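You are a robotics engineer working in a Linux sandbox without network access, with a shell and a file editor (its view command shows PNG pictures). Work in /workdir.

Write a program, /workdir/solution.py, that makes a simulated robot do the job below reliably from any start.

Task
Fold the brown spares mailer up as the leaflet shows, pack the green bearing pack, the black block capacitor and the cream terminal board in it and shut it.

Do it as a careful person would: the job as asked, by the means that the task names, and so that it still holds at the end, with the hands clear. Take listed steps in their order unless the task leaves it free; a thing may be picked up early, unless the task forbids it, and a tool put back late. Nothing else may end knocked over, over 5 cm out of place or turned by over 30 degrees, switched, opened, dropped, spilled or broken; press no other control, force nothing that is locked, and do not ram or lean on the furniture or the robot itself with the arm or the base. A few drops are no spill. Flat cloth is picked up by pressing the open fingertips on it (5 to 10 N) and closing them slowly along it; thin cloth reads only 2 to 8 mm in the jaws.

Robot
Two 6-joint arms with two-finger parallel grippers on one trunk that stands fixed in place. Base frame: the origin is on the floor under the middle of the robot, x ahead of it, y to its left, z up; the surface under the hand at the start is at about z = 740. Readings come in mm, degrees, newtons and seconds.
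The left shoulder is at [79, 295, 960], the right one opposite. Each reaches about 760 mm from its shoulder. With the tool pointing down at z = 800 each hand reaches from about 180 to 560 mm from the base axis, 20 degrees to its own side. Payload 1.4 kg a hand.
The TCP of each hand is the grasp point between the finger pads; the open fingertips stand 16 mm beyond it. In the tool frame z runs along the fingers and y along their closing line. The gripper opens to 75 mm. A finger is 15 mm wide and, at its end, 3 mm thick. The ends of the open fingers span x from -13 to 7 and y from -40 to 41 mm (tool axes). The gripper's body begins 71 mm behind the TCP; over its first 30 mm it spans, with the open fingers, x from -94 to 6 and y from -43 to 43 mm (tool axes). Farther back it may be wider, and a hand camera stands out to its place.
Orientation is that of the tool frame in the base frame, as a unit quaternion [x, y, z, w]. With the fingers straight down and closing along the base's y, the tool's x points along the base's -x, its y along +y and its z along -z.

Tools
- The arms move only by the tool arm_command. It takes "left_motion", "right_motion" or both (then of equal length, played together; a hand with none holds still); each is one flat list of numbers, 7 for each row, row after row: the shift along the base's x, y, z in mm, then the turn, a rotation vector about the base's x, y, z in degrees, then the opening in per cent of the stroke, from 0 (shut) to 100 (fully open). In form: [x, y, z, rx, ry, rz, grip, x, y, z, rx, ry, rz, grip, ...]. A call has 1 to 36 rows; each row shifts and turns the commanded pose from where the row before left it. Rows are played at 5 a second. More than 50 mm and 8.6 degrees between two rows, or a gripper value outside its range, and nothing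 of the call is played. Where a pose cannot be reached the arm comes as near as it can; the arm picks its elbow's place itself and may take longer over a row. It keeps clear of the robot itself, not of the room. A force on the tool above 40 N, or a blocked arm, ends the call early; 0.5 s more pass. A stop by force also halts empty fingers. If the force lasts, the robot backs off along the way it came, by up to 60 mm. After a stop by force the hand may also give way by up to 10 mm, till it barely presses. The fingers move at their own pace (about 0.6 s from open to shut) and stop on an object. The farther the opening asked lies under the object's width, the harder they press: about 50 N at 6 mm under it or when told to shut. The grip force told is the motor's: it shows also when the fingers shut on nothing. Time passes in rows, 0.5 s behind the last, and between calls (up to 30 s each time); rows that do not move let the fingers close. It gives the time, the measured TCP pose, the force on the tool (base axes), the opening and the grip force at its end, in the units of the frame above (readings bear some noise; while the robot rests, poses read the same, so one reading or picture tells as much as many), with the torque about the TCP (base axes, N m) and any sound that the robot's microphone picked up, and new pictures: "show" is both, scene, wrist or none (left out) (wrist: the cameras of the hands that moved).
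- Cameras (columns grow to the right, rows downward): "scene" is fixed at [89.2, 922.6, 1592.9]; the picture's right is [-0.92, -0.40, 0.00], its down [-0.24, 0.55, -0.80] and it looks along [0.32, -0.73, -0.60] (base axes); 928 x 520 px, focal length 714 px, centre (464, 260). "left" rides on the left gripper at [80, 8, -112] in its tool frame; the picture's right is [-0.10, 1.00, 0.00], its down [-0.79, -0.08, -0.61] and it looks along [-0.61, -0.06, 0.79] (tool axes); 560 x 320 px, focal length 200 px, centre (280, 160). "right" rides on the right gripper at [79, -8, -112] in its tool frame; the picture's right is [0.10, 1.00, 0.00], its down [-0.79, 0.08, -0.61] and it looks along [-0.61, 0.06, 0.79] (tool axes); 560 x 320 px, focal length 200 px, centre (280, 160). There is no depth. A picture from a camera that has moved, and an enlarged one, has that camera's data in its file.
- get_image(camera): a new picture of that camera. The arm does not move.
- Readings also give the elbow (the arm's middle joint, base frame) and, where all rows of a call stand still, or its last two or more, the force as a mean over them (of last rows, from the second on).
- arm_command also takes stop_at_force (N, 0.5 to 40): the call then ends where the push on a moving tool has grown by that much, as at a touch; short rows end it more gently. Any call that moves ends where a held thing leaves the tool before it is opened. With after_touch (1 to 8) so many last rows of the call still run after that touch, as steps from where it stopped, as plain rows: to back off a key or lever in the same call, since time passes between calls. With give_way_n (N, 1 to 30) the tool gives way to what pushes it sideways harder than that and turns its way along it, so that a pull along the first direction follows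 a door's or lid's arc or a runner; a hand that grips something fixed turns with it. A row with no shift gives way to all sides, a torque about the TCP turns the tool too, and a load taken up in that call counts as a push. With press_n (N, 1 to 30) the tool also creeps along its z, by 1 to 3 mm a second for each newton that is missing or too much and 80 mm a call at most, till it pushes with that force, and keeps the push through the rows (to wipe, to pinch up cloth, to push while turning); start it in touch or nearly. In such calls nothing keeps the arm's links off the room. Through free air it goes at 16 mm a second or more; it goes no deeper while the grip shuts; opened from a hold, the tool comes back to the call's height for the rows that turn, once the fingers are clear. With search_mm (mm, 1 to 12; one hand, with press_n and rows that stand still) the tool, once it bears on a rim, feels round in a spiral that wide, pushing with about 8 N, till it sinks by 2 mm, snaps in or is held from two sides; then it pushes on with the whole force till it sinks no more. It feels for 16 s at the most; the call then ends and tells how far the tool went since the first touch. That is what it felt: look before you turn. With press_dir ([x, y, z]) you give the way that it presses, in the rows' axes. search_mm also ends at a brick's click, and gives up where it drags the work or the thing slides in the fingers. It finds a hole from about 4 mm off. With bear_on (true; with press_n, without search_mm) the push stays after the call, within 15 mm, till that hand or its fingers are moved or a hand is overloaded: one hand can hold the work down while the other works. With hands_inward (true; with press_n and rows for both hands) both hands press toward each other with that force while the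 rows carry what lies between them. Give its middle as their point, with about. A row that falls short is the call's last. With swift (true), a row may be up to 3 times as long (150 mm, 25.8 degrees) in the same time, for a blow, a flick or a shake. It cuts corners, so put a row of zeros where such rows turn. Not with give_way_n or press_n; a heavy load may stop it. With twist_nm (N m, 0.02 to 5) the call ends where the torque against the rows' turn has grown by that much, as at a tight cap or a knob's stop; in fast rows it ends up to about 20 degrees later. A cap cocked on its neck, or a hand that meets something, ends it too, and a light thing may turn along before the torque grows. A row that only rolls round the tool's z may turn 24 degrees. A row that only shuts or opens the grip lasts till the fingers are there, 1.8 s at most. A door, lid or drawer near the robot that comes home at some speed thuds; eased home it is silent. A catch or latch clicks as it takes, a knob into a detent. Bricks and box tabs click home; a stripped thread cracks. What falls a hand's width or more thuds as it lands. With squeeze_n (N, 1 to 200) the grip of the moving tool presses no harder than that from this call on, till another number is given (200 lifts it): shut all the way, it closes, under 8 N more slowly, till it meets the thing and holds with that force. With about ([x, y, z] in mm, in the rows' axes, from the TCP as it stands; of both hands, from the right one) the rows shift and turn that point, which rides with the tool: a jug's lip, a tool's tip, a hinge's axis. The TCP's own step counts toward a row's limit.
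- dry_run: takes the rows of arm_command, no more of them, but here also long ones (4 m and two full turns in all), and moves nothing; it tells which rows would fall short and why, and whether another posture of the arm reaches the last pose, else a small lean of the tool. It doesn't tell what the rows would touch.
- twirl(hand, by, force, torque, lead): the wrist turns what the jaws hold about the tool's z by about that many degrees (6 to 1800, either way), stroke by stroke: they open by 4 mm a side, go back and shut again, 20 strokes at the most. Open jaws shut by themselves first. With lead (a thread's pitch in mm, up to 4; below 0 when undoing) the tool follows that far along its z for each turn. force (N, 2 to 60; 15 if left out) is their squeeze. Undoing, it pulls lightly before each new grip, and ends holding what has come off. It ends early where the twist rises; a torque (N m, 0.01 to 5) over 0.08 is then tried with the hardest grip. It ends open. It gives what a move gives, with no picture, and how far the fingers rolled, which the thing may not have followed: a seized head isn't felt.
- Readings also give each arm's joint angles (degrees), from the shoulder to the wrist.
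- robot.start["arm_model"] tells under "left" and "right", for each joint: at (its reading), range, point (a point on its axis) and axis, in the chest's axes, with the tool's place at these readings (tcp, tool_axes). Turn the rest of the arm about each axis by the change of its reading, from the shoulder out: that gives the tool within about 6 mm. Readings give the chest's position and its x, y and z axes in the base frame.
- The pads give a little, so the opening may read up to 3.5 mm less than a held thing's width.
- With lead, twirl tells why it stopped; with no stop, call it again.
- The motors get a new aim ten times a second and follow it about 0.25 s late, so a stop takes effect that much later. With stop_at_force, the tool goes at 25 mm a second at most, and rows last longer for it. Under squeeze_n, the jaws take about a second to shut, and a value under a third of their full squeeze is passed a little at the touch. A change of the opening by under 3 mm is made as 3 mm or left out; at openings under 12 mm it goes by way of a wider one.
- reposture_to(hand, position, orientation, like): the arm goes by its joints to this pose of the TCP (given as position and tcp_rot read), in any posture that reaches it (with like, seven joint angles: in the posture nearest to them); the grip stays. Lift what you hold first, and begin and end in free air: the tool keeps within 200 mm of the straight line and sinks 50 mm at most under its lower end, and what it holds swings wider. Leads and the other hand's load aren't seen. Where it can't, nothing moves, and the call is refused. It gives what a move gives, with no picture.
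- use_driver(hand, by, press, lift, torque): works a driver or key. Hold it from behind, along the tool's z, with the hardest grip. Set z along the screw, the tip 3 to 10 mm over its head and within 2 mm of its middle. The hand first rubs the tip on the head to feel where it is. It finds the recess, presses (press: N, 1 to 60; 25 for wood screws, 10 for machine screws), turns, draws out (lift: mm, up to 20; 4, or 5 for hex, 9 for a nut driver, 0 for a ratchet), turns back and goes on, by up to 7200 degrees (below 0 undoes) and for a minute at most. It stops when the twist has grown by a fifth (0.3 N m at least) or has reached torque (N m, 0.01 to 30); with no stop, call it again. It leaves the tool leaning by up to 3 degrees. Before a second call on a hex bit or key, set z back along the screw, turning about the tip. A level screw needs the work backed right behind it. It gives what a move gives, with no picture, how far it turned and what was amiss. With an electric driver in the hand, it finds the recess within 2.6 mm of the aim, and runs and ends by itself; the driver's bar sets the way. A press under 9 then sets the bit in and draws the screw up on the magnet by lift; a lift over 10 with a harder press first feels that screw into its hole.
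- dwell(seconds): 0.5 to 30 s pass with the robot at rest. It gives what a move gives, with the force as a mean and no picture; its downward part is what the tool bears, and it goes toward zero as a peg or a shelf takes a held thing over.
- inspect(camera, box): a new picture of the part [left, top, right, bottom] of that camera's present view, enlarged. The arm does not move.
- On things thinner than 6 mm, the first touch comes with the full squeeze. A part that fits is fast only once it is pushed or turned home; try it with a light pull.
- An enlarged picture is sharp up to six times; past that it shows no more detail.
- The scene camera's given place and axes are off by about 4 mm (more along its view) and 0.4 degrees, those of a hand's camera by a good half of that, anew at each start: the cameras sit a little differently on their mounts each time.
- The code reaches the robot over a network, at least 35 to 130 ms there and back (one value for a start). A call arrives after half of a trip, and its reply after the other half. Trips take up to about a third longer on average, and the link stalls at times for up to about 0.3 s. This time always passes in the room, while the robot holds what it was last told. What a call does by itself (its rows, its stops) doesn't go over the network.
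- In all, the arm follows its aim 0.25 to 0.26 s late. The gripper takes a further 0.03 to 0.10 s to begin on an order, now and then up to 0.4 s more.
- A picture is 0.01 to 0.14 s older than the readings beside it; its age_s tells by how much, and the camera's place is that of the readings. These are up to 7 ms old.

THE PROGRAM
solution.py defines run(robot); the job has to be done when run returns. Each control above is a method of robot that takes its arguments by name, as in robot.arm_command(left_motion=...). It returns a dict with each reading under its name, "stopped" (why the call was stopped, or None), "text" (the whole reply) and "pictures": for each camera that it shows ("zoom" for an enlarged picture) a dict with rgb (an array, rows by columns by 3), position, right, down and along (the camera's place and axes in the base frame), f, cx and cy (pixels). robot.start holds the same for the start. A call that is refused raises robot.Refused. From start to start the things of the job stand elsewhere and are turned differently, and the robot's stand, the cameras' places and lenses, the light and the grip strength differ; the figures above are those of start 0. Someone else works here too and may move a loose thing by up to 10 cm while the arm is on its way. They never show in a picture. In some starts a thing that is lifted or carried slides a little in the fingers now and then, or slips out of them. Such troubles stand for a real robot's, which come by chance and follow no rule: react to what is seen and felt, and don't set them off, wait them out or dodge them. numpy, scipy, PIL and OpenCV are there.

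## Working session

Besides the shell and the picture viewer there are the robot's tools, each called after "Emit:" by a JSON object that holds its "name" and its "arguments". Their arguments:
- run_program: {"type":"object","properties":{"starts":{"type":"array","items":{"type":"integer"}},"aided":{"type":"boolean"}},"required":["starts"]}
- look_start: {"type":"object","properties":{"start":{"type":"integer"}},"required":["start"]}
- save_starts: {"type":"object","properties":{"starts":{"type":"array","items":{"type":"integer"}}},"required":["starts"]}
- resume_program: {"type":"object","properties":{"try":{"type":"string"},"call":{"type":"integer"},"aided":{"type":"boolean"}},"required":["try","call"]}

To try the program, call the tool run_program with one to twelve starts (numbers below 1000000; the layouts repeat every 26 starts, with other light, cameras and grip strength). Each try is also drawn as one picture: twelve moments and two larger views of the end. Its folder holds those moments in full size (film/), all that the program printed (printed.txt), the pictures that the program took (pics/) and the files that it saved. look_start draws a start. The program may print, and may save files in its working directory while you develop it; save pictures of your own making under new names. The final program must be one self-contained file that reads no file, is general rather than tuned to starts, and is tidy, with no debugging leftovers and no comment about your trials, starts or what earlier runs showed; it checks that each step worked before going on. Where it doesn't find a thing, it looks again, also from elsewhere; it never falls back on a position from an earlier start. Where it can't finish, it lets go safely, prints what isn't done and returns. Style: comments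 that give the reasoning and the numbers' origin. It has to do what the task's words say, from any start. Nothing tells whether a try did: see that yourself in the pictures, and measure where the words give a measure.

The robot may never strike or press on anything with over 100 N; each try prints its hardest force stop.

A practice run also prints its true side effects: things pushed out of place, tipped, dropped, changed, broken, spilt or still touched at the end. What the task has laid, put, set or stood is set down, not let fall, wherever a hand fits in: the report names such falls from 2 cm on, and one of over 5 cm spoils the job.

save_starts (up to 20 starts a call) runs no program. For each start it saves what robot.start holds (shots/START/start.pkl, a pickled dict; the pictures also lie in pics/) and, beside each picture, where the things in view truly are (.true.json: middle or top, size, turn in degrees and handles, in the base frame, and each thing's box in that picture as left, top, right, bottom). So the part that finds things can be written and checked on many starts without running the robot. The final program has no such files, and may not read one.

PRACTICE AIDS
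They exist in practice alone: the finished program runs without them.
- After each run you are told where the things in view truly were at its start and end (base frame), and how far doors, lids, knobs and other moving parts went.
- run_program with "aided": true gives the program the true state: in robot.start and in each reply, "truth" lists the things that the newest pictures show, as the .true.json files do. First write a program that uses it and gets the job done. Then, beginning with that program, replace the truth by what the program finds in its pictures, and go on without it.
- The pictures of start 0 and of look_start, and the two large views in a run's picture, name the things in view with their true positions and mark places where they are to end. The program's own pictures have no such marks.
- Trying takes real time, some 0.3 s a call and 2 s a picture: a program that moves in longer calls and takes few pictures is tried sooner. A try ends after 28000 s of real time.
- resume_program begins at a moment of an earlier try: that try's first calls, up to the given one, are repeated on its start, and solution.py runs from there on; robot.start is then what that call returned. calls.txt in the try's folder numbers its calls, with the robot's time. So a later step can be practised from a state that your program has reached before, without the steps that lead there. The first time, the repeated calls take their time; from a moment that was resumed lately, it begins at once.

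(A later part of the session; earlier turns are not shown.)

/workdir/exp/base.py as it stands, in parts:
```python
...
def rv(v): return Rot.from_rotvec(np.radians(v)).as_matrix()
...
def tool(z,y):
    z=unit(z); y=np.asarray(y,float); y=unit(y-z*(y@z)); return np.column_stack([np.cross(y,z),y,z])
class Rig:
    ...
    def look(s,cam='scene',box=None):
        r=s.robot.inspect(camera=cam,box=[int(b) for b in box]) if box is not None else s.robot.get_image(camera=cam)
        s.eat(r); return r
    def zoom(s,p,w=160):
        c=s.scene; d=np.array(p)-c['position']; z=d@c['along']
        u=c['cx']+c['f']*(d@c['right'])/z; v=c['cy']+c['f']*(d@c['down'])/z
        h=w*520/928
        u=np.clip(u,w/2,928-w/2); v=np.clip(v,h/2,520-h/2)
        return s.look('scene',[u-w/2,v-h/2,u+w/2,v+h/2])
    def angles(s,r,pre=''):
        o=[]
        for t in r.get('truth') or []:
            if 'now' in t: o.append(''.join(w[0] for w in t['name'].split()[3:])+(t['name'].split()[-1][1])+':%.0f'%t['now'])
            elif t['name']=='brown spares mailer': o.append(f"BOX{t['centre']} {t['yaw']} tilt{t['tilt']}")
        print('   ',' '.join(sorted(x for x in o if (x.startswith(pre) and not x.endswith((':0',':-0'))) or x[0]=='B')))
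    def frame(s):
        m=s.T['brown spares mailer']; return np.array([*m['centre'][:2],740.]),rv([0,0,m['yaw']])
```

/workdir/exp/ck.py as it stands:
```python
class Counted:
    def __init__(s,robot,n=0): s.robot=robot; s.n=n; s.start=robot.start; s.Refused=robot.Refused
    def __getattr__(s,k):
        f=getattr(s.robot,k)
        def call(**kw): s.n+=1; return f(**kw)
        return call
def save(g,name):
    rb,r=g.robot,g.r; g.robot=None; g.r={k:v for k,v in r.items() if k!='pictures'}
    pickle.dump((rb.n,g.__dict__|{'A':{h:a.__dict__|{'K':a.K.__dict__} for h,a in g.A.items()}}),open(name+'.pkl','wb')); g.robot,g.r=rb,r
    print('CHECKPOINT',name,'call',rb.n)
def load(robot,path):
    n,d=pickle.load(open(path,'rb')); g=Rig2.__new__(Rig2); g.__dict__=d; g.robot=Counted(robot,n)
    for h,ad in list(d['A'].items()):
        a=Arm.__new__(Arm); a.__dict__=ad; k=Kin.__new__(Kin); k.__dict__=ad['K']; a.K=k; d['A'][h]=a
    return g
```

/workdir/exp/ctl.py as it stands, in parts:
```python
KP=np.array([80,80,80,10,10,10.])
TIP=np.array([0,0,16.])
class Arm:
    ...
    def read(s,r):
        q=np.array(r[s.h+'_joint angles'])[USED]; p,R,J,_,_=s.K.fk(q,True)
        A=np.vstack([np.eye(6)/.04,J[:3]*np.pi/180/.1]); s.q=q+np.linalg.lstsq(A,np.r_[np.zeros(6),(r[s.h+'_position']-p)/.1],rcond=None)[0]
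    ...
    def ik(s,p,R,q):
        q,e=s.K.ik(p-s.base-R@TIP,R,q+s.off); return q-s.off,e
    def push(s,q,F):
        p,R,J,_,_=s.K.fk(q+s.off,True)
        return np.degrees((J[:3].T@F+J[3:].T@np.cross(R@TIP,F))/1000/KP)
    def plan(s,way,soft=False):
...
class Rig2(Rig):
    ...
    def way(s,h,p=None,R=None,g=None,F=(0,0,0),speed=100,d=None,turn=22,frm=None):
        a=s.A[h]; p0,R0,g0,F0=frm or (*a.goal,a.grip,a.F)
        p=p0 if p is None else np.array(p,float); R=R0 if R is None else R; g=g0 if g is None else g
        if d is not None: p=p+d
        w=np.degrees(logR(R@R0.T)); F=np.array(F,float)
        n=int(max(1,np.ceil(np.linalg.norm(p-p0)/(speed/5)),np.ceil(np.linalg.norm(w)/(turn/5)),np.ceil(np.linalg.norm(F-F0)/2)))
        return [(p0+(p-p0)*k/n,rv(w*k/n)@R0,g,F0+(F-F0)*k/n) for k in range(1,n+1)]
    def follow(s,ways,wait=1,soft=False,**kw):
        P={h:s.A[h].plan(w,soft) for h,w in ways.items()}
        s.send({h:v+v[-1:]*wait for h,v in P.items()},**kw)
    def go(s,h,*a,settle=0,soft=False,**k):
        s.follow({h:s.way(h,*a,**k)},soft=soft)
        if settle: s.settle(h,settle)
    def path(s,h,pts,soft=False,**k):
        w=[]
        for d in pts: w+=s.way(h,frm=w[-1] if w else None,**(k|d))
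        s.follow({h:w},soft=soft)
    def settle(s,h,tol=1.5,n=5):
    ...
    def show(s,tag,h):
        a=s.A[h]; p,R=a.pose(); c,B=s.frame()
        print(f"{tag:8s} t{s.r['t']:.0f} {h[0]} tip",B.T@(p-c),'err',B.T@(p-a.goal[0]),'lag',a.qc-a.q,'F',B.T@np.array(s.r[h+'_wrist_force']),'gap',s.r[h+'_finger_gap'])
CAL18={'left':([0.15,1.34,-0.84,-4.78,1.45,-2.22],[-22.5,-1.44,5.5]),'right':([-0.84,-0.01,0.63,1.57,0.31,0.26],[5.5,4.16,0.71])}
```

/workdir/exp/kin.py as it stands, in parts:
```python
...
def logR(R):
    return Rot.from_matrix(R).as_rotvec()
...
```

Emit:
{"name": "resume_program", "arguments": {"try": "012_start18", "call": 3, "aided": true}}

```text
start 18: the program ran to its end; ended at 45 s after 32 calls; force stops 0; side effects: sp box is still touched; picture: runs/019_start18/film.png
truly, at the start (base frame, mm): brown spares mailer middle [469.0, -72.0, 741.0], turned -87.0 degrees; green bearing pack middle [523.0, 262.0, 749.0], turned -70.0 degrees; brown spares mailer inside top [473.0, -72.0, 743.0], turned -87.0 degrees; black block capacitor middle [696.0, 104.0, 750.0], turned 13.0 degrees; cream terminal board middle [407.0, -386.0, 751.0], turned -152.0 degrees; brown spares mailer right front ear middle [391.0, -186.0, 741.0], turned to -0.0 degrees (shut 90.0, open 0.0); brown spares mailer front wall middle [384.0, -76.0, 741.0], turned to 0.0 degrees (shut 90.0, open 0.0); brown spares mailer right outer wall middle [475.0, -189.0, 741.0], turned to -0.0 degrees (shut 90.0, open 0.0); brown spares mailer left front ear middle [380.0, 33.0, 741.0], turned to -0.0 degrees (shut 90.0, open 0.0); brown spares mailer right wall top middle [477.0, -222.0, 741.0], turned to 0.0 degrees (shut 90.0, open 0.0); brown spares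 mailer right inner wall middle [478.0, -254.0, 741.0], turned to 0.0 degrees (shut 90.0, open 0.0); brown spares mailer left outer wall middle [463.0, 45.0, 741.0], turned to -0.0 degrees (shut 90.0, open 0.0); brown spares mailer right back ear middle [559.0, -178.0, 741.0], turned to 0.0 degrees (shut 90.0, open 0.0); brown spares mailer back wall middle [555.0, -68.0, 741.0], turned to -0.0 degrees (shut 90.0, open 0.0); brown spares mailer left wall top middle [462.0, 78.0, 741.0], turned to 0.0 degrees (shut 90.0, open 0.0); brown spares mailer left inner wall middle [460.0, 109.0, 741.0], turned to 0.0 degrees (shut 90.0, open 0.0)
truly, at the end (base frame, mm): brown spares mailer middle [477.0, -76.0, 741.0], turned -82.0 degrees; green bearing pack middle [523.0, 262.0, 749.0], turned -70.0 degrees; brown spares mailer inside top [481.0, -75.0, 743.0], turned -82.0 degrees; black block capacitor middle [696.0, 104.0, 750.0], turned 13.0 degrees; cream terminal board middle [407.0, -386.0, 751.0], turned -152.0 degrees; brown spares mailer left outer wall middle [462.0, 41.0, 741.0], turned to 0.0 degrees (shut 90.0, open 0.0); brown spares mailer left back ear middle [546.0, 44.0, 742.0], turned to 0.0 degrees (shut 90.0, open 0.0); brown spares mailer left wall top middle [458.0, 73.0, 742.0], turned to -0.0 degrees (shut 90.0, open 0.0); brown spares mailer front wall middle [393.0, -87.0, 742.0], turned to 0.6 degrees (shut 90.0, open 0.0); brown spares mailer back wall middle [562.0, -64.0, 742.0], turned to 0.0 degrees (shut 90.0, open 0.0); brown spares mailer left inner wall middle [454.0, 104.0, 742.0], turned to -0.0 degrees (shut 90.0, open 0.0); brown spares mailer left front ear middle [380.0, 22.0, 742.0], turned to 0.0 degrees (shut 90.0, open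 0.0); brown spares mailer right front ear middle [408.0, -196.0, 742.0], turned to 0.0 degrees (shut 90.0, open 0.0); brown spares mailer left lid wing middle [633.0, 44.0, 742.0], turned to 0.0 degrees (shut 90.0, open 0.0); brown spares mailer lid middle [645.0, -53.0, 742.0], turned to -0.0 degrees (shut 90.0, open 0.0); brown spares mailer right outer wall middle [493.0, -192.0, 742.0], turned to -0.0 degrees (shut 90.0, open 0.0)
truly, parts that move: brown spares mailer right front ear turns from 90 (shut) to 0 (open) degrees: -0 at the start, -0 to -0 on the way, 0 at the end; brown spares mailer front wall turns from 90 (shut) to 0 (open) degrees: 0 at the start, 0 to 4.3 on the way, 0.6 at the end; brown spares mailer right outer wall turns from 90 (shut) to 0 (open) degrees: -0 at the start, -0 to -0 on the way, -0 at the end; brown spares mailer left front ear turns from 90 (shut) to 0 (open) degrees: -0 at the start, -0 to -0 on the way, 0 at the end; brown spares mailer right wall top turns from 90 (shut) to 0 (open) degrees: 0 at the start, 0 to 0 on the way, -0 at the end; brown spares mailer right inner wall turns from 90 (shut) to 0 (open) degrees: 0 at the start, 0 to 0 on the way, 0 at the end; brown spares mailer left outer wall turns from 90 (shut) to 0 (open) degrees: -0 at the start, -0 to -0 on the way, 0 at the end; brown spares mailer right back ear turns from 90 (shut) to 0 (open) degrees: 0 at the start, 0 to 0 on the way, -0 at the end
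touch    t20 r tip [ 24.2 -81.8   4.6] err [-0.8 -2.1  0.9] lag [-0.3  2.  -0.7 -1.3 -0.7 -0.4] F [ 2.8 -6.7  5.2] gap 74.9
load     t22 r tip [ 25.3 -76.8   5.8] err [0.4 0.9 2.1] lag [-0.7  0.3 -1.7 -6.8  2.7 -1.1] F [  4.9 -10.7   1.8] gap 74.9
a2       t23 r tip [ 25.6 -75.5   7.1] err [ 1.7  2.6 -0.6] lag [-0.7 -1.2 -2.1 -6.3  3.3 -1.1] F [ 2.4 -8.8 -1.5] gap 74.9
     wall 0.4
a4       t24 r tip [ 25.7 -75.8   8.5] err [ 3.2  3.6 -1.3] lag [-0.8 -1.8 -2.4 -6.   3.2 -1.2] F [ 1.9 -8.7 -3.8] gap 74.9
     wall 1.0
a7       t26 r tip [ 25.8 -76.   10.4] err [ 4.8  4.4 -2.4] lag [-0.7 -2.3 -2.3 -5.9  2.9 -1.2] F [-1.3 -3.1 -5.1] gap 74.9
     wall 2.5
a10      t27 r tip [ 25.6 -76.3  11.1] err [ 5.6  4.7 -4.7] lag [-0.7 -2.5 -2.4 -5.5  2.4 -1.2] F [ 1.7 -6.  -5.3] gap 74.9
     wall 3.2
a14      t28 r tip [ 26.4 -75.8  12.2] err [ 6.4  4.3 -7.5] lag [-0.6 -2.8 -2.5 -5.   2.2 -1.2] F [ 0.7 -5.6 -7.5] gap 74.9
     wall 4.3
a18      t29 r tip [ 23.4 -67.9  19.5] err [ 4.8 12.5 -4.1] lag [-0.5 -2.3 -2.3 -3.6  1.4 -1. ] F [-0.2 -2.2 -6. ] gap 74.9
     wall 0.4
touch    t36 r tip [  15.8 -124.7    1.1] err [ 0.4 -1.9  1.1] lag [-0.4  1.8 -0.6 -1.5  0.2 -0.5] F [ 2.  -6.1  6.3] gap 0.0
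load     t38 r tip [  14.8 -116.     2.3] err [-0.5  4.8  2.3] lag [-0.7  0.3 -1.7 -5.9  2.6 -1.3] F [ 3.4 -9.5  1.5] gap 0.0
a2       t39 r tip [  15.3 -115.5    3. ] err [-0.1  5.7 -1. ] lag [-0.7 -1.2 -2.1 -4.9  3.5 -1.3] F [ 1.3 -5.8 -2.1] gap 0.0
     wall 0.3
a4       t40 r tip [  16.  -115.9    3.9] err [ 0.7  6.3 -2.1] lag [-0.7 -1.8 -2.3 -4.7  3.7 -1.4] F [-0.  -5.9 -5. ] gap 0.0
     wall 0.9
a7       t41 r tip [  15.6 -115.9    6. ] err [ 2.6  7.2 -3.1] lag [-0.8 -2.4 -2.2 -4.7  3.1 -1.4] F [ 0.1 -4.6 -5.6] gap 0.0
     wall 2.7
a10      t42 r tip [  16.3 -115.3    7.6] err [ 3.2  7.3 -4.4] lag [-0.7 -2.5 -2.3 -4.4  2.8 -1.3] F [ 0.1 -6.5 -5.4] gap 0.0
     wall 4.2
a14      t44 r tip [  0.8 -81.5  28.7] err [-9.2 40.4 12.7] lag [-0.5 -1.2 -0.  -0.9  0.6 -0.9] F [-1.1 -0.5 -3. ] gap 0.0
     wall 0.6
```

```bash
cd /workdir; cat > exp/e8.py <<'E'
def run(robot):
    g=Rig2(Counted(robot),CAL18)
    c,B=g.frame(); W=lambda x,y,z: c+B@[x,y,z]
    ex,ey,ez=B.T
    RL=tool(-ez+0.9*ex+0.1*ey,-ex+0.7*ey)
    X=-30
    g.go('left',W(X-30,20,120),RL,0)
    g.go('left',W(X,20,15),speed=80); g.go('left',W(X,20,3),F=(0,0,-20),speed=30); g.show('hold','left')
    save(g,'hold')
    def L(tag):
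        r=g.look('right'); print(tag,end=' ');g.angles(r); return g.T['front wall']['now']
    def arc(a,r): return W(X,-56.5-r*np.cos(np.radians(a)),r*np.sin(np.radians(a)))
    def rad(a): return ey*np.cos(np.radians(a))-ez*np.sin(np.radians(a))
    for ty,gr,f in ((.15,0,12),(.15,100,15)):
        RR=tool(-ez+ty*ey-.0*ex,-ey)
        if RR[:,0]@ex<0: RR=RR@rv([0,0,180])
        o=RR[:,1]*gr*.375*np.sign(RR[:,1]@ey)
        g.go('right',W(X,-130,60)+o,RR,gr)
        g.go('right',W(X,-119,12)+o,speed=60)
        g.go('right',W(X,-117,0)+o,F=-2*ez,speed=20); g.show('touch','right')
        g.A['right'].fr*=0
        g.path('right',[dict(p=W(X,-116,0)+o,F=-5*ez),dict(p=W(X,-116,0)+o,F=6*ey-5*ez),dict(p=W(X,-116,0)+o,F=f*ey-3*ez)],speed=20); g.show('load','right')
        ok=True
        for a,up in ((2,3),(4,5),(7,7),(10,8),(14,8),(18,8),(24,8),(30,8),(38,8)):
            g.go('right',arc(a,60)+2*ez+o,F=f*rad(a)+up*ez); g.show('a%d'%a,'right')
            if L('')<a/5-1: ok=False; break
        g.A['right'].fr=g.A['left'].fr.copy()
        if ok: break
        g.go('right',W(X,-130,60)+o)
    else: return
    g.path('right',[dict(p=arc(a,r)+o,F=f*rad(a)+3*ez) for a,r,f in ((45,56,4),(50,50,0),(60,45,0))],speed=25,soft=True); g.show('lift','right');L('60')
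    g.go('right',W(X,-135,30)+o); L('rel')
    g.go('right',W(X,-135,30),g=0); g.go('right',W(X,-125,10))
    save(g,'up')
    for A in (80,100,120,140):
        g.path('right',[dict(p=arc(a,42)) for a in range(20,A+1,10)],speed=60); g.show('push','right'); L('at %d'%A)
        g.path('right',[dict(p=arc(a,42)) for a in range(A-10,39,-10)]+[dict(p=W(X,-120,20))],speed=80); L('rel')
    g.r=g.robot.dwell(seconds=20); L('wait')
    g.zoom(W(0,0,30),300)
E
cat exp/base.py exp/kin.py exp/ctl.py exp/ck.py exp/e8.py > solution.py
```

```text
(no output)
```

Emit:
{"name": "run_program", "arguments": {"starts": [18], "aided": true}}

```text
start 18: the program ran to its end; ended at 40 s after 25 calls; force stops 0; side effects: sp box is still touched; sp box front is still touched; picture: runs/020_start18/film.png
truly, at the start (base frame, mm): brown spares mailer middle [469.0, -72.0, 741.0], turned -87.0 degrees; green bearing pack middle [523.0, 262.0, 749.0], turned -70.0 degrees; brown spares mailer inside top [473.0, -72.0, 743.0], turned -87.0 degrees; black block capacitor middle [696.0, 104.0, 750.0], turned 13.0 degrees; cream terminal board middle [407.0, -386.0, 751.0], turned -152.0 degrees; brown spares mailer right front ear middle [391.0, -186.0, 741.0], turned to -0.0 degrees (shut 90.0, open 0.0); brown spares mailer front wall middle [384.0, -76.0, 741.0], turned to 0.0 degrees (shut 90.0, open 0.0); brown spares mailer right outer wall middle [475.0, -189.0, 741.0], turned to -0.0 degrees (shut 90.0, open 0.0); brown spares mailer left front ear middle [380.0, 33.0, 741.0], turned to -0.0 degrees (shut 90.0, open 0.0); brown spares mailer right wall top middle [477.0, -222.0, 741.0], turned to 0.0 degrees (shut 90.0, open 0.0); brown spares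 mailer right inner wall middle [478.0, -254.0, 741.0], turned to 0.0 degrees (shut 90.0, open 0.0); brown spares mailer left outer wall middle [463.0, 45.0, 741.0], turned to -0.0 degrees (shut 90.0, open 0.0); brown spares mailer right back ear middle [559.0, -178.0, 741.0], turned to 0.0 degrees (shut 90.0, open 0.0); brown spares mailer back wall middle [555.0, -68.0, 741.0], turned to -0.0 degrees (shut 90.0, open 0.0); brown spares mailer left wall top middle [462.0, 78.0, 741.0], turned to 0.0 degrees (shut 90.0, open 0.0); brown spares mailer left inner wall middle [460.0, 109.0, 741.0], turned to 0.0 degrees (shut 90.0, open 0.0)
truly, at the end (base frame, mm): brown spares mailer middle [469.0, -72.0, 741.0], turned -87.0 degrees; green bearing pack middle [523.0, 262.0, 749.0], turned -70.0 degrees; brown spares mailer inside top [473.0, -72.0, 743.0], turned -87.0 degrees; black block capacitor middle [696.0, 104.0, 750.0], turned 13.0 degrees; cream terminal board middle [407.0, -386.0, 751.0], turned -152.0 degrees; brown spares mailer front wall middle [384.0, -76.0, 741.0], turned to 0.0 degrees (shut 90.0, open 0.0); brown spares mailer left outer wall middle [464.0, 45.0, 741.0], turned to 0.0 degrees (shut 90.0, open 0.0); brown spares mailer back wall middle [555.0, -68.0, 741.0], turned to 0.0 degrees (shut 90.0, open 0.0); brown spares mailer left front ear middle [380.0, 33.0, 741.0], turned to 0.0 degrees (shut 90.0, open 0.0); brown spares mailer left back ear middle [548.0, 42.0, 742.0], turned to 0.0 degrees (shut 90.0, open 0.0); brown spares mailer left wall top middle [462.0, 77.0, 742.0], turned to -0.0 degrees (shut 90.0, open 0.0); brown spares mailer left inner wall middle [461.0, 109.0, 742.0], turned to -0.0 degrees (shut 90.0, open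 0.0); brown spares mailer right front ear middle [391.0, -186.0, 742.0], turned to 0.0 degrees (shut 90.0, open 0.0); brown spares mailer lid middle [639.0, -64.0, 742.0], turned to -0.0 degrees (shut 90.0, open 0.0); brown spares mailer left lid wing middle [635.0, 34.0, 742.0], turned to 0.0 degrees (shut 90.0, open 0.0); brown spares mailer right outer wall middle [475.0, -190.0, 741.0], turned to 0.0 degrees (shut 90.0, open 0.0)
truly, parts that move: brown spares mailer right front ear turns from 90 (shut) to 0 (open) degrees: -0 at the start, -0 to -0 on the way, 0 at the end; brown spares mailer front wall turns from 90 (shut) to 0 (open) degrees: 0 at the start, 0 to 0.3 on the way, 0 at the end; brown spares mailer right outer wall turns from 90 (shut) to 0 (open) degrees: -0 at the start, -0 to -0 on the way, 0 at the end; brown spares mailer left front ear turns from 90 (shut) to 0 (open) degrees: -0 at the start, -0 to -0 on the way, 0 at the end; brown spares mailer right wall top turns from 90 (shut) to 0 (open) degrees: 0 at the start, 0 to 0 on the way, 0 at the end; brown spares mailer right inner wall turns from 90 (shut) to 0 (open) degrees: 0 at the start, 0 to 0 on the way, 0 at the end; brown spares mailer left outer wall turns from 90 (shut) to 0 (open) degrees: -0 at the start, -0 to -0 on the way, 0 at the end; brown spares mailer right back ear turns from 90 (shut) to 0 (open) degrees: 0 at the start, 0 to 0 on the way, 0 at the end
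-2.1] F [-3.4 -4.4 23.5] gap 0.0
CHECKPOINT hold call 3
touch    t20 r tip [ -28.8 -119.1    1.8] err [ 1.2 -2.1  1.8] lag [-0.3  2.1 -0.8 -1.4  0.4 -0.7] F [ 4.6 -6.5  6.8] gap 0.0
load     t23 r tip [ -27.9 -112.6    3.4] err [2.1 3.4 3.4] lag [ -1.7   0.1  -2.5 -12.    7.   -2.8] F [  4.2 -16.    3.9] gap 0.0
  !! right hand out of reach, approached as far as the arm can: row 2 (row 2: the arm would meet the other arm; short by 7.0 mm and 1.0 degrees)
a2       t24 r tip [ -27.8 -112.3    3.8] err [ 2.2  4.1 -0.3] lag [ -1.6  -1.9  -3.2 -11.3   8.6  -2.9] F [  5.6 -14.7   2.4] gap 0.0
     BOX[469.0, -72.0, 741.0] -87.0 tilt0
  !! right hand out of reach, approached as far as the arm can: row 1 (row 1: the arm would meet the other arm; short by 7.0 mm and 1.0 degrees)
a4       t25 r tip [ -27.8 -112.3    3.8] err [ 2.2  4.1 -2.4] lag [ -1.6  -2.6  -3.5 -10.8   9.   -3. ] F [  4.7 -15.8   2.3] gap 0.0
     BOX[469.0, -72.0, 741.0] -87.0 tilt0
  !! right hand out of reach, approached as far as the arm can: row 1 (row 1: the arm would meet the other arm; short by 6.0 mm and 0.0 degrees)
a7       t26 r tip [ -27.8 -112.3    3.8] err [ 2.2  3.8 -5.5] lag [ -1.6  -3.3  -3.8 -10.2   9.4  -3.1] F [  4.8 -14.    1.1] gap 0.0
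     BOX[469.0, -72.0, 741.0] -87.0 tilt0
touch    t33 r tip [-26.5 -91.7  -1.1] err [  3.5 -11.8  -6.7] lag [-0.7  0.3  0.3 -3.6  1.  -0.6] F [ 3.9 -9.5 14.4] gap 74.9
  !! right hand out of reach, approached as far as the arm can: row 4 (row 4: the arm would meet the other arm; short by 9.0 mm and 2.0 degrees)
load     t34 r tip [-26.4 -91.2  -0.8] err [  3.6 -12.3  -6.4] lag [ -2.9  -2.1  -2.2 -18.7   9.8  -3.8] F [-0.6 -8.2 13. ] gap 74.9
  !! right hand out of reach, approached as far as the arm can: row 1 (row 1: the arm would meet the other arm; short by 6.0 mm and 1.0 degrees)
a2       t35 r tip [-26.3 -91.2  -0.8] err [  3.7 -11.8 -10.5] lag [ -2.9  -4.1  -3.1 -18.   11.4  -4. ] F [ 0.5 -7.3 13. ] gap 74.9
     BOX[469.0, -72.0, 741.0] -87.0 tilt0
  !! right hand out of reach, approached as far as the arm can: row 1 (row 1: the arm would meet the other arm; short by 6.0 mm and 1.0 degrees)
a4       t36 r tip [-26.4 -90.8  -0.5] err [  3.6 -11.6 -12.2] lag [ -2.9  -4.7  -3.4 -17.7  11.7  -4. ] F [-1.2 -5.9 12.6] gap 74.9
     BOX[469.0, -72.0, 741.0] -87.0 tilt0
a7       t37 r tip [-26.3 -90.6  -0.1] err [  3.7 -11.7 -14.9] lag [ -2.9  -5.3  -3.8 -17.   12.   -4. ] F [-1.9 -3.4  9.2] gap 74.9
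     BOX[469.0, -72.0, 741.0] -87.0 tilt0
```

```bash
cd /workdir
python3 - <<'E'
s=open('exp/ctl.py').read()
s=s.replace("return np.degrees((J[:3].T@F+J[3:].T@np.cross(R@TIP,F))/1000/KP)","F=np.r_[F,0,0,0][:6]; return np.degrees((J[:3].T@F[:3]+J[3:].T@(np.cross(R@TIP,F[:3])+F[3:]))/1000/KP)")
s=s.replace("w=np.degrees(logR(R@R0.T)); F=np.array(F,float)","w=np.degrees(logR(R@R0.T)); F=np.r_[F,0,0,0][:6]; F0=np.r_[F0,0,0,0][:6]")
s=s.replace("np.ceil(np.linalg.norm(F-F0)/2)","np.ceil(np.linalg.norm((F-F0)[:3])/2.5)")
s=s.replace("""    def path(s,h,pts,soft=False,**k):""","""    def path(s,h,pts,soft=False,kw={},**k):""").replace("s.follow({h:w},soft=soft)","s.follow({h:w},soft=soft,**kw)")
open('exp/ctl.py','w').write(s)
E
cat > exp/e9.py <<'E'
def run(robot):
    g=Rig2(Counted(robot),CAL18)
    c,B=g.frame(); W=lambda x,y,z: c+B@[x,y,z]
    ex,ey,ez=B.T; h='right'
    def L(tag):
        r=g.look('right'); print(tag,end=' ');g.angles(r)
    def prise(hinge,u,w,lean,top=40,N=16,sq=9):
        v=np.cross(ez,u); d=75-w-3.5
        I=hinge-u*d+3*ez
        def pose(t,gap):
            k=u*np.cos(np.radians(t))+ez*np.sin(np.radians(t))
            z=np.cross(k,v)*-1; z=rv(k*lean)@z
            R=tool(z,k)
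            if R[:,0]@[-1,0,0]+R[:,0]@[0,-.5,0]<0: R=R@rv([0,0,180])
            return I+k*gap/2,R,k
        p,R,k=pose(-3,75)
        g.go(h,p+50*ez,R,100); g.go(h,p+8*ez,speed=60); g.settle(h,1.5,2)
        Fi=lambda k,gap,n,f=1: np.r_[-n*ez,np.cross(-k*gap/2*f,-n*ez)]
        g.go(h,p,F=Fi(k,75,N,.4),speed=20); g.show('touch',h)
        g.path(h,[dict(g=82,F=Fi(k,75,N,.7))]*4,kw=dict(squeeze_n=sq)); g.show('close',h)
        for t in (4,10,18,28,top):
            gap=np.sqrt(max(0,w*w-(d*np.sin(np.radians(t)))**2))+d*np.cos(np.radians(t))
            p,R,k=pose(t,gap)
            g.path(h,[dict(p=p,R=R,g=70,F=Fi(k,gap,N))],turn=15); g.show('t%d'%t,h); L('')
        g.path(h,[dict(g=100)]*2); L('open')
        g.go(h,d=-R[:,2]*40); L('off')
    prise(W(85,-80,0),ex,52.3,0)
    prise(W(146.3,0,0),ex,62.7,0)
    save(g,'two')
    prise(W(30,-56.5,0),-ey,57.8,-35,top=33)
    save(g,'three')
E
cat exp/base.py exp/kin.py exp/ctl.py exp/ck.py exp/e9.py > solution.py
cat > exp/fake.py <<'E'
# kinematic stand-in robot: catches crashes and IK failures before a real try
import sys,pickle,json,numpy as np
src=open(sys.argv[1] if len(sys.argv)>1 else '/workdir/solution.py').read(); G={}; exec(src,G)
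from scipy.spatial.transform import Rotation as Rot
st=pickle.load(open('/workdir/shots/18/start.pkl','rb'))
T=[]
for c in ('scene','left','right'):
    j=json.load(open(f'/workdir/shots/18/pics/000_{c}.true.json')); T+=j if isinstance(j,list) else j['things']
st['truth']=T
class R:
    Refused=Exception; start=st
    def __init__(s):
        s.r=dict(st); s.K={h:G['Kin'](st,h) for h in ('left','right')}; s.t=0
    def arm_command(s,**k):
        r=dict(s.r)
        for h in ('left','right'):
            m=k.get(h+'_motion')
            if not m: continue
            p=np.array(r[h+'_position']); Q=Rot.from_quat(r[h+'_tcp_rot']); q=np.array(r[h+'_joint angles'])[G['USED']]
            for row in np.reshape(m,(-1,7)):
                if np.linalg.norm(row[:3])>50 or np.linalg.norm(row[3:6])>8.6: print('ROW TOO LONG',row)
                p=p+row[:3]; Q=Rot.from_rotvec(row[3:6],degrees=True)*Q; q,e=s.K[h].ik(p,Q.as_matrix(),q)
            r[h+'_position']=p; r[h+'_tcp_rot']=Q.as_quat(); r[h+'_joint angles']=np.insert(q,2,0); r[h+'_finger_gap']=row[6]*.75
        r['t']+=len(k.get('left_motion') or k.get('right_motion'))/35+.6; r['text']='t: 0'; r['stopped']=None; s.r=r; return r
    def get_image(s,**k): return s.r
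    inspect=dwell=get_image
import os; os.chdir('/workdir/tmp'); G['run'](R())
E
OMP_NUM_THREADS=1 timeout 100 python3 exp/fake.py | grep -v BOX | cut -c1-150 | tail -50
```

```text
touch    t8 r tip [117.2 -95.7 -33.5] err [ 13.9 -15.7 -34.5] lag [-0. -0.  0. -0. -0. -0.] F [-0.6  0.2  0.6] gap 75.0
close    t10 r tip [113.7 -84.3 -17.1] err [ 10.5  -4.3 -18.2] lag [-0.  0. -0.  0. -0. -0.] F [-0.6  0.2  0.6] gap 61.5
t4       t11 r tip [115.1 -91.3 -25.4] err [ 13.7 -11.3 -30.9] lag [-0. -0.  0. -0. -0. -0.] F [-0.6  0.2  0.6] gap 52.5
t10      t13 r tip [108.8 -88.8 -22.7] err [  8.   -8.8 -31.8] lag [-0.  0. -0.  0. -0. -0.] F [-0.6  0.2  0.6] gap 52.5
t18      t14 r tip [ 99.  -84.8 -21. ] err [ -0.2  -4.8 -34.9] lag [-0. -0.  0. -0. -0. -0.] F [-0.6  0.2  0.6] gap 52.5
t28      t16 r tip [ 85.4 -79.7 -22.7] err [-10.6   0.3 -41.7] lag [-0. -0.  0. -0. -0. -0.] F [-0.6  0.2  0.6] gap 52.5
t40      t17 r tip [ 69.7 -74.9 -30. ] err [-21.2   5.1 -54. ] lag [-0. -0.  0. -0. -0. -0.] F [-0.6  0.2  0.6] gap 52.5
touch    t29 r tip [179.7 -18.  -43.8] err [  4.8 -18.  -44.8] lag [-0. -0.  0. -0. -0. -0.] F [-0.6  0.2  0.6] gap 75.0
close    t31 r tip [185.8  -6.5 -26.1] err [ 10.8  -6.5 -27.2] lag [-0.  0. -0.  0. -0. -0.] F [-0.6  0.2  0.6] gap 61.5
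t4       t32 r tip [180.9  -5.8 -20.5] err [  7.7  -5.8 -26. ] lag [-0. -0.  0. -0. -0. -0.] F [-0.6  0.2  0.6] gap 52.5
t10      t33 r tip [176.3 -13.9 -31.9] err [  3.6 -13.9 -41.1] lag [-0.  0. -0.  0. -0. -0.] F [-0.6  0.2  0.6] gap 52.5
t18      t35 r tip [168.1 -11.6 -29.5] err [ -3.1 -11.6 -43.5] lag [-0. -0.  0. -0. -0. -0.] F [-0.6  0.2  0.6] gap 52.5
t28      t36 r tip [157.2  -8.  -29.4] err [-11.3  -8.  -48.9] lag [-0.  0. -0. -0. -0. -0.] F [-0.6  0.2  0.6] gap 52.5
t40      t38 r tip [144.5  -4.1 -33.7] err [-19.5  -4.1 -58.9] lag [-0.  0. -0.  0. -0. -0.] F [-0.6  0.2  0.6] gap 52.5
CHECKPOINT two call 40
touch    t53 r tip [  64.1 -137.   -38.4] err [ 34.1 -56.8 -39.4] lag [-0.  0. -0.  0. -0. -0.] F [-0.6  0.2  0.6] gap 75.0
close    t55 r tip [  57.9 -129.   -26.9] err [ 27.9 -48.8 -28. ] lag [-0.  0. -0.  0. -0. -0.] F [-0.6  0.2  0.6] gap 61.5
t4       t56 r tip [  61.6 -129.7  -30.5] err [ 31.6 -51.2 -36. ] lag [-0.  0. -0.  0. -0. -0.] F [-0.6  0.2  0.6] gap 52.5
t10      t57 r tip [  59.1 -116.7  -26.8] err [ 29.1 -38.8 -36. ] lag [-0.  0. -0.  0. -0. -0.] F [-0.6  0.2  0.6] gap 52.5
t18      t59 r tip [ 55.8 -99.1 -24.8] err [ 25.8 -22.7 -38.8] lag [-0.  0. -0.  0. -0. -0.] F [-0.6  0.2  0.6] gap 52.5
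t28      t60 r tip [ 52.  -78.1 -26.8] err [ 22.   -4.6 -46.1] lag [-0.  0. -0.  0. -0. -0.] F [-0.6  0.2  0.6] gap 52.5
t33      t62 r tip [ 50.1 -68.6 -29.5] err [ 20.1   3.  -51.3] lag [-0.  0. -0.  0. -0. -0.] F [-0.6  0.2  0.6] gap 52.5
CHECKPOINT three call 60
```

Emit:
{"name": "run_program", "arguments": {"starts": [18], "aided": true}}

```text
start 18: the program ran to its end; ended at 72 s after 59 calls; force stops 0; side effects: none; picture: runs/021_start18/film.png
truly, at the start (base frame, mm): brown spares mailer middle [469.0, -72.0, 741.0], turned -87.0 degrees; green bearing pack middle [523.0, 262.0, 749.0], turned -70.0 degrees; brown spares mailer inside top [473.0, -72.0, 743.0], turned -87.0 degrees; black block capacitor middle [696.0, 104.0, 750.0], turned 13.0 degrees; cream terminal board middle [407.0, -386.0, 751.0], turned -152.0 degrees; brown spares mailer right front ear middle [391.0, -186.0, 741.0], turned to -0.0 degrees (shut 90.0, open 0.0); brown spares mailer front wall middle [384.0, -76.0, 741.0], turned to 0.0 degrees (shut 90.0, open 0.0); brown spares mailer right outer wall middle [475.0, -189.0, 741.0], turned to -0.0 degrees (shut 90.0, open 0.0); brown spares mailer left front ear middle [380.0, 33.0, 741.0], turned to -0.0 degrees (shut 90.0, open 0.0); brown spares mailer right wall top middle [477.0, -222.0, 741.0], turned to 0.0 degrees (shut 90.0, open 0.0); brown spares mailer right inner wall middle [478.0, -254.0, 741.0], turned to 0.0 degrees (shut 90.0, open 0.0); brown spares mailer left outer wall middle [463.0, 45.0, 741.0], turned to -0.0 degrees (shut 90.0, open 0.0); brown spares mailer right back ear middle [559.0, -178.0, 741.0], turned to 0.0 degrees (shut 90.0, open 0.0); brown spares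 mailer back wall middle [555.0, -68.0, 741.0], turned to -0.0 degrees (shut 90.0, open 0.0); brown spares mailer left wall top middle [462.0, 78.0, 741.0], turned to 0.0 degrees (shut 90.0, open 0.0); brown spares mailer left inner wall middle [460.0, 109.0, 741.0], turned to 0.0 degrees (shut 90.0, open 0.0)
truly, at the end (base frame, mm): brown spares mailer middle [470.0, -69.0, 742.0], turned -87.0 degrees; green bearing pack middle [523.0, 262.0, 749.0], turned -70.0 degrees; brown spares mailer inside top [474.0, -69.0, 743.0], turned -87.0 degrees; black block capacitor middle [696.0, 104.0, 750.0], turned 13.0 degrees; cream terminal board middle [407.0, -386.0, 751.0], turned -152.0 degrees; brown spares mailer right front ear middle [391.0, -182.0, 746.0], turned to 5.7 degrees (shut 90.0, open 0.0); brown spares mailer right outer wall middle [475.0, -186.0, 742.0], turned to 0.0 degrees (shut 90.0, open 0.0); brown spares mailer front wall middle [385.0, -73.0, 743.0], turned to 3.4 degrees (shut 90.0, open 0.0); brown spares mailer right wall top middle [476.0, -219.0, 742.0], turned to 0.9 degrees (shut 90.0, open 0.0); brown spares mailer right inner wall middle [478.0, -250.0, 742.0], turned to 0.3 degrees (shut 90.0, open 0.0); brown spares mailer right back ear middle [559.0, -175.0, 742.0], turned to 0.1 degrees (shut 90.0, open 0.0); brown spares mailer back wall middle [555.0, -65.0, 742.0], turned to -0.0 degrees (shut 90.0, open 0.0); brown spares mailer left front ear middle [381.0, 37.0, 743.0], turned to 0.1 degrees (shut 90.0, open 0.0); brown spares mailer left outer wall middle [465.0, 49.0, 742.0], turned to 0.0 degrees (shut 90.0, open 0.0); brown spares mailer right lid wing middle [644.0, -159.0, 742.0], turned to 0.0 degrees (shut 90.0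, open 0.0); brown spares mailer left back ear middle [549.0, 45.0, 742.0], turned to 0.0 degrees (shut 90.0, open 0.0)
truly, parts that move: brown spares mailer right front ear turns from 90 (shut) to 0 (open) degrees: -0 at the start, -0 to 15.6 on the way, 5.7 at the end; brown spares mailer front wall turns from 90 (shut) to 0 (open) degrees: 0 at the start, 0 to 14.7 on the way, 3.4 at the end; brown spares mailer right outer wall turns from 90 (shut) to 0 (open) degrees: -0 at the start, -0.1 to 0.2 on the way, 0 at the end; brown spares mailer left front ear turns from 90 (shut) to 0 (open) degrees: -0 at the start, -0 to 0.1 on the way, 0.1 at the end; brown spares mailer right wall top turns from 90 (shut) to 0 (open) degrees: 0 at the start, 0 to 11.5 on the way, 0.9 at the end; brown spares mailer right inner wall turns from 90 (shut) to 0 (open) degrees: 0 at the start, 0 to 12.1 on the way, 0.3 at the end; brown spares mailer left outer wall turns from 90 (shut) to 0 (open) degrees: -0 at the start, -0 to -0 on the way, 0 at the end; brown spares mailer right back ear turns from 90 (shut) to 0 (open) degrees: 0 at the start, 0 to 0.1 on the way, 0.1 at the end
e    t34 r tip [177.6  -1.2  -0.9] err [ 3.7 -1.2 -2. ] lag [-0.4  3.2  1.9 -3.9  1.6 -1. ] F [-0.7  6.1 11.9] gap 68.2
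t4       t35 r tip [174.9  -1.7   1.8] err [ 2.7 -1.7 -3.6] lag [ 0.5  4.9  1.9 -3.6  3.1  1.3] F [ 1.5 -3.9 16.3] gap 67.9
     BOX[469.0, -73.0, 741.0] -87.0 tilt0 rfea:6 riwa:4 rwto:4
t10      t37 r tip [175.7  -1.4   5.8] err [ 3.1 -1.4 -3.4] lag [ 0.4  4.9  1.8 -3.8  1.   1.5] F [ 3.9 -4.  16.3] gap 65.5
     BOX[469.0, -72.0, 741.0] -87.0 tilt0 rfea:6 riwa:8 rwto:7
t18      t39 r tip [174.4  -1.2  10.5] err [ 3.1 -1.2 -3.4] lag [ 0.3  4.8  1.9 -4.5 -1.3  1.9] F [ 2.7 -5.4 16.1] gap 61.9
     BOX[469.0, -72.0, 741.0] -87.0 tilt0 rfea:6 riwa:12 rwto:12
t28      t42 r tip [171.9  -1.8  13.7] err [ 1.4 -0.7 -5.9] lag [ 0.3  4.6  1.6 -5.2 -3.4  2.5] F [ 3.6 -5.8 15. ] gap 53.2
     BOX[470.0, -70.0, 742.0] -87.0 tilt0 rfea:6
t40      t44 r tip [167.6  -1.2  18.8] err [ 1.7 -0.1 -6.4] lag [ 0.5  4.7  1.2 -7.  -5.6  3.5] F [ 4.8 -8.4 16.4] gap 52.8
     BOX[470.0, -70.0, 742.0] -87.0 tilt0 rfea:6
open     BOX[470.0, -70.0, 742.0] -87.0 tilt0 rfea:6 rwto:1
off     BOX[470.0, -69.0, 742.0] -87.0 tilt0 rfea:6 rwto:1
CHECKPOINT two call 40
touch    t58 r tip [ 35.6 -90.3   1.4] err [ 2.6 -8.9  0.3] lag [-0.1  5.6  2.8  3.2  5.2  0.5] F [ 1.8  0.  23.5] gap 74.9
close    t60 r tip [ 34.4 -87.6   1.5] err [ 1.4 -6.2  0.4] lag [0.3 5.3 2.5 3.6 5.8 2. ] F [ 3.7 -5.9 22.1] gap 66.1
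t4       t62 r tip [ 36.5 -86.4   5.8] err [ 3.6 -6.8  0.3] lag [-0.2  5.5  2.1  3.4  4.5  0.7] F [ 0.3 -5.5 19.8] gap 65.8
     BOX[470.0, -69.0, 741.0] -87.0 tilt0 fwa:8 rfea:6 rwto:1
t10      t63 r tip [ 36.5 -84.4   9.3] err [ 3.6 -5.4  0.1] lag [-0.4  5.5  1.7  1.5  4.6  0.2] F [ 0.7 -5.2 18.4] gap 65.5
     BOX[470.0, -69.0, 741.0] -87.0 tilt0 fwa:15 rfea:6 rwto:1
t18      t65 r tip [ 36.2 -76.6  12.1] err [ 3.2  1.  -1.8] lag [-0.1  4.7  2.4 -1.2  5.2 -0.2] F [-1.4 -1.9 17.1] gap 52.8
     BOX[470.0, -69.0, 741.0] -87.0 tilt0 fwa:3 rfea:6 rwto:1
t28      t67 r tip [ 36.3 -72.9  16.1] err [ 3.3  1.8 -3.2] lag [-0.2  5.1  1.3 -4.1  5.4 -1.3] F [-0.3 -4.7 17. ] gap 52.8
     BOX[470.0, -69.0, 741.0] -87.0 tilt0 fwa:3 rfea:6 rwto:1
t33      t68 r tip [ 36.1 -71.   18. ] err [ 3.1  1.8 -3.8] lag [-0.3  5.2  1.  -5.8  5.2 -1.7] F [ 0.6 -5.5 17.3] gap 52.8
     BOX[470.0, -69.0, 741.0] -87.0 tilt0 fwa:3 rfea:6 rwto:1
open     BOX[470.0, -69.0, 742.0] -87.0 tilt0 fwa:3 rfea:6 rwto:1
off     BOX[470.0, -69.0, 742.0] -87.0 tilt0 fwa:3 rfea:6 rwto:1
CHECKPOINT three call 59
```

```bash
cd /workdir; cat $(ls -d runs/* | tail -1)/printed.txt | cut -c1-170
```

```text
touch    t9 r tip [107.1 -79.2  -1.1] err [ 3.9  0.8 -2.2] lag [-0.3  4.5  2.6 -4.1  2.8  0.4] F [-2.5  4.1 19.5] gap 74.9
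close    t10 r tip [106.2 -78.7  -0.2] err [ 3.9  1.2 -1.2] lag [-0.2  2.3  2.2 -3.4  2.4  0.3] F [-1.7  3.8 11.4] gap 66.1
t4       t12 r tip [105.  -79.4   3.5] err [ 4.5  0.5 -2. ] lag [ 0.6  4.3  1.6 -3.1  3.   1.1] F [ 1.7  0.  16.4] gap 61.6
     BOX[469.0, -73.0, 742.0] -87.0 tilt0 rfea:8
t10      t14 r tip [104.  -79.3   7. ] err [ 4.1  0.6 -2.2] lag [ 0.6  4.5  1.3 -3.4  1.6  1.4] F [ 1.7 -3.2 15.6] gap 61.2
     BOX[469.0, -73.0, 742.0] -87.0 tilt0 rfea:16
t18      t16 r tip [101.7 -79.9  10.5] err [ 2.6  1.1 -3.3] lag [ 0.4  4.5  0.9 -4.1 -0.4  1.7] F [ 1.9 -2.  16.4] gap 52.8
     BOX[470.0, -72.0, 742.0] -87.0 tilt0 rfea:6
t28      t18 r tip [ 98.3 -79.6  15. ] err [ 2.3  1.4 -4. ] lag [ 0.4  4.3  0.9 -6.2 -2.5  2.7] F [ 3.7 -4.  15. ] gap 52.5
     BOX[470.0, -72.0, 742.0] -87.0 tilt0 rfea:6
t40      t20 r tip [ 93.7 -79.6  20.2] err [ 2.9  1.4 -3.9] lag [ 0.5  4.3  0.5 -9.2 -4.7  3.5] F [ 5.2 -4.4 16.1] gap 52.1
     BOX[470.0, -72.0, 742.0] -87.0 tilt0 rfea:6
open     BOX[470.0, -71.0, 742.0] -87.0 tilt0 rfea:6
off     BOX[470.0, -71.0, 742.0] -87.0 tilt0 rfea:6
touch    t32 r tip [177.3  -2.8  -2.3] err [ 1.5 -1.7 -3.4] lag [-0.1  5.1  2.9 -4.8  1.8  0.1] F [ 0.   0.5 19. ] gap 74.9
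close    t34 r tip [177.6  -1.2  -0.9] err [ 3.7 -1.2 -2. ] lag [-0.4  3.2  1.9 -3.9  1.6 -1. ] F [-0.7  6.1 11.9] gap 68.2
t4       t35 r tip [174.9  -1.7   1.8] err [ 2.7 -1.7 -3.6] lag [ 0.5  4.9  1.9 -3.6  3.1  1.3] F [ 1.5 -3.9 16.3] gap 67.9
     BOX[469.0, -73.0, 741.0] -87.0 tilt0 rfea:6 riwa:4 rwto:4
t10      t37 r tip [175.7  -1.4   5.8] err [ 3.1 -1.4 -3.4] lag [ 0.4  4.9  1.8 -3.8  1.   1.5] F [ 3.9 -4.  16.3] gap 65.5
     BOX[469.0, -72.0, 741.0] -87.0 tilt0 rfea:6 riwa:8 rwto:7
t18      t39 r tip [174.4  -1.2  10.5] err [ 3.1 -1.2 -3.4] lag [ 0.3  4.8  1.9 -4.5 -1.3  1.9] F [ 2.7 -5.4 16.1] gap 61.9
     BOX[469.0, -72.0, 741.0] -87.0 tilt0 rfea:6 riwa:12 rwto:12
t28      t42 r tip [171.9  -1.8  13.7] err [ 1.4 -0.7 -5.9] lag [ 0.3  4.6  1.6 -5.2 -3.4  2.5] F [ 3.6 -5.8 15. ] gap 53.2
     BOX[470.0, -70.0, 742.0] -87.0 tilt0 rfea:6
t40      t44 r tip [167.6  -1.2  18.8] err [ 1.7 -0.1 -6.4] lag [ 0.5  4.7  1.2 -7.  -5.6  3.5] F [ 4.8 -8.4 16.4] gap 52.8
     BOX[470.0, -70.0, 742.0] -87.0 tilt0 rfea:6
open     BOX[470.0, -70.0, 742.0] -87.0 tilt0 rfea:6 rwto:1
off     BOX[470.0, -69.0, 742.0] -87.0 tilt0 rfea:6 rwto:1
CHECKPOINT two call 40
touch    t58 r tip [ 35.6 -90.3   1.4] err [ 2.6 -8.9  0.3] lag [-0.1  5.6  2.8  3.2  5.2  0.5] F [ 1.8  0.  23.5] gap 74.9
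close    t60 r tip [ 34.4 -87.6   1.5] err [ 1.4 -6.2  0.4] lag [0.3 5.3 2.5 3.6 5.8 2. ] F [ 3.7 -5.9 22.1] gap 66.1
t4       t62 r tip [ 36.5 -86.4   5.8] err [ 3.6 -6.8  0.3] lag [-0.2  5.5  2.1  3.4  4.5  0.7] F [ 0.3 -5.5 19.8] gap 65.8
     BOX[470.0, -69.0, 741.0] -87.0 tilt0 fwa:8 rfea:6 rwto:1
t10      t63 r tip [ 36.5 -84.4   9.3] err [ 3.6 -5.4  0.1] lag [-0.4  5.5  1.7  1.5  4.6  0.2] F [ 0.7 -5.2 18.4] gap 65.5
     BOX[470.0, -69.0, 741.0] -87.0 tilt0 fwa:15 rfea:6 rwto:1
t18      t65 r tip [ 36.2 -76.6  12.1] err [ 3.2  1.  -1.8] lag [-0.1  4.7  2.4 -1.2  5.2 -0.2] F [-1.4 -1.9 17.1] gap 52.8
     BOX[470.0, -69.0, 741.0] -87.0 tilt0 fwa:3 rfea:6 rwto:1
t28      t67 r tip [ 36.3 -72.9  16.1] err [ 3.3  1.8 -3.2] lag [-0.2  5.1  1.3 -4.1  5.4 -1.3] F [-0.3 -4.7 17. ] gap 52.8
     BOX[470.0, -69.0, 741.0] -87.0 tilt0 fwa:3 rfea:6 rwto:1
t33      t68 r tip [ 36.1 -71.   18. ] err [ 3.1  1.8 -3.8] lag [-0.3  5.2  1.  -5.8  5.2 -1.7] F [ 0.6 -5.5 17.3] gap 52.8
     BOX[470.0, -69.0, 741.0] -87.0 tilt0 fwa:3 rfea:6 rwto:1
open     BOX[470.0, -69.0, 742.0] -87.0 tilt0 fwa:3 rfea:6 rwto:1
off     BOX[470.0, -69.0, 742.0] -87.0 tilt0 fwa:3 rfea:6 rwto:1
CHECKPOINT three call 59
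```

```bash
cd /workdir; ls runs/021_start18/pics/*.png | xargs -n1 basename | tr '\n' ' '; python3 - <<'E'
from PIL import Image
import glob
fs=sorted(glob.glob('runs/021_start18/pics/*_right.png'))[1:]
sel=[fs[i] for i in (0,1,2,8,9,10,14,15,16)]
im=Image.new('RGB',(1680,1080))
for i,f in enumerate(sel):
    im.paste(Image.open(f).crop((187,95,373,215)).resize((560,360),Image.BICUBIC),(560*(i%3),360*(i//3)))
im.save('tmp/m.png')
E
```

```text
000_left.png 000_right.png 000_scene.png 010_right.png 012_right.png 014_right.png 017_right.png 019_right.png 021_right.png 024_right.png 034_right.png 036_right.png 038_right.png 041_right.png 043_right.png 045_right.png 048_right.png 057_right.png 059_right.png 061_right.png 064_right.png 066_right.png 068_right.png 071_right.png 
```

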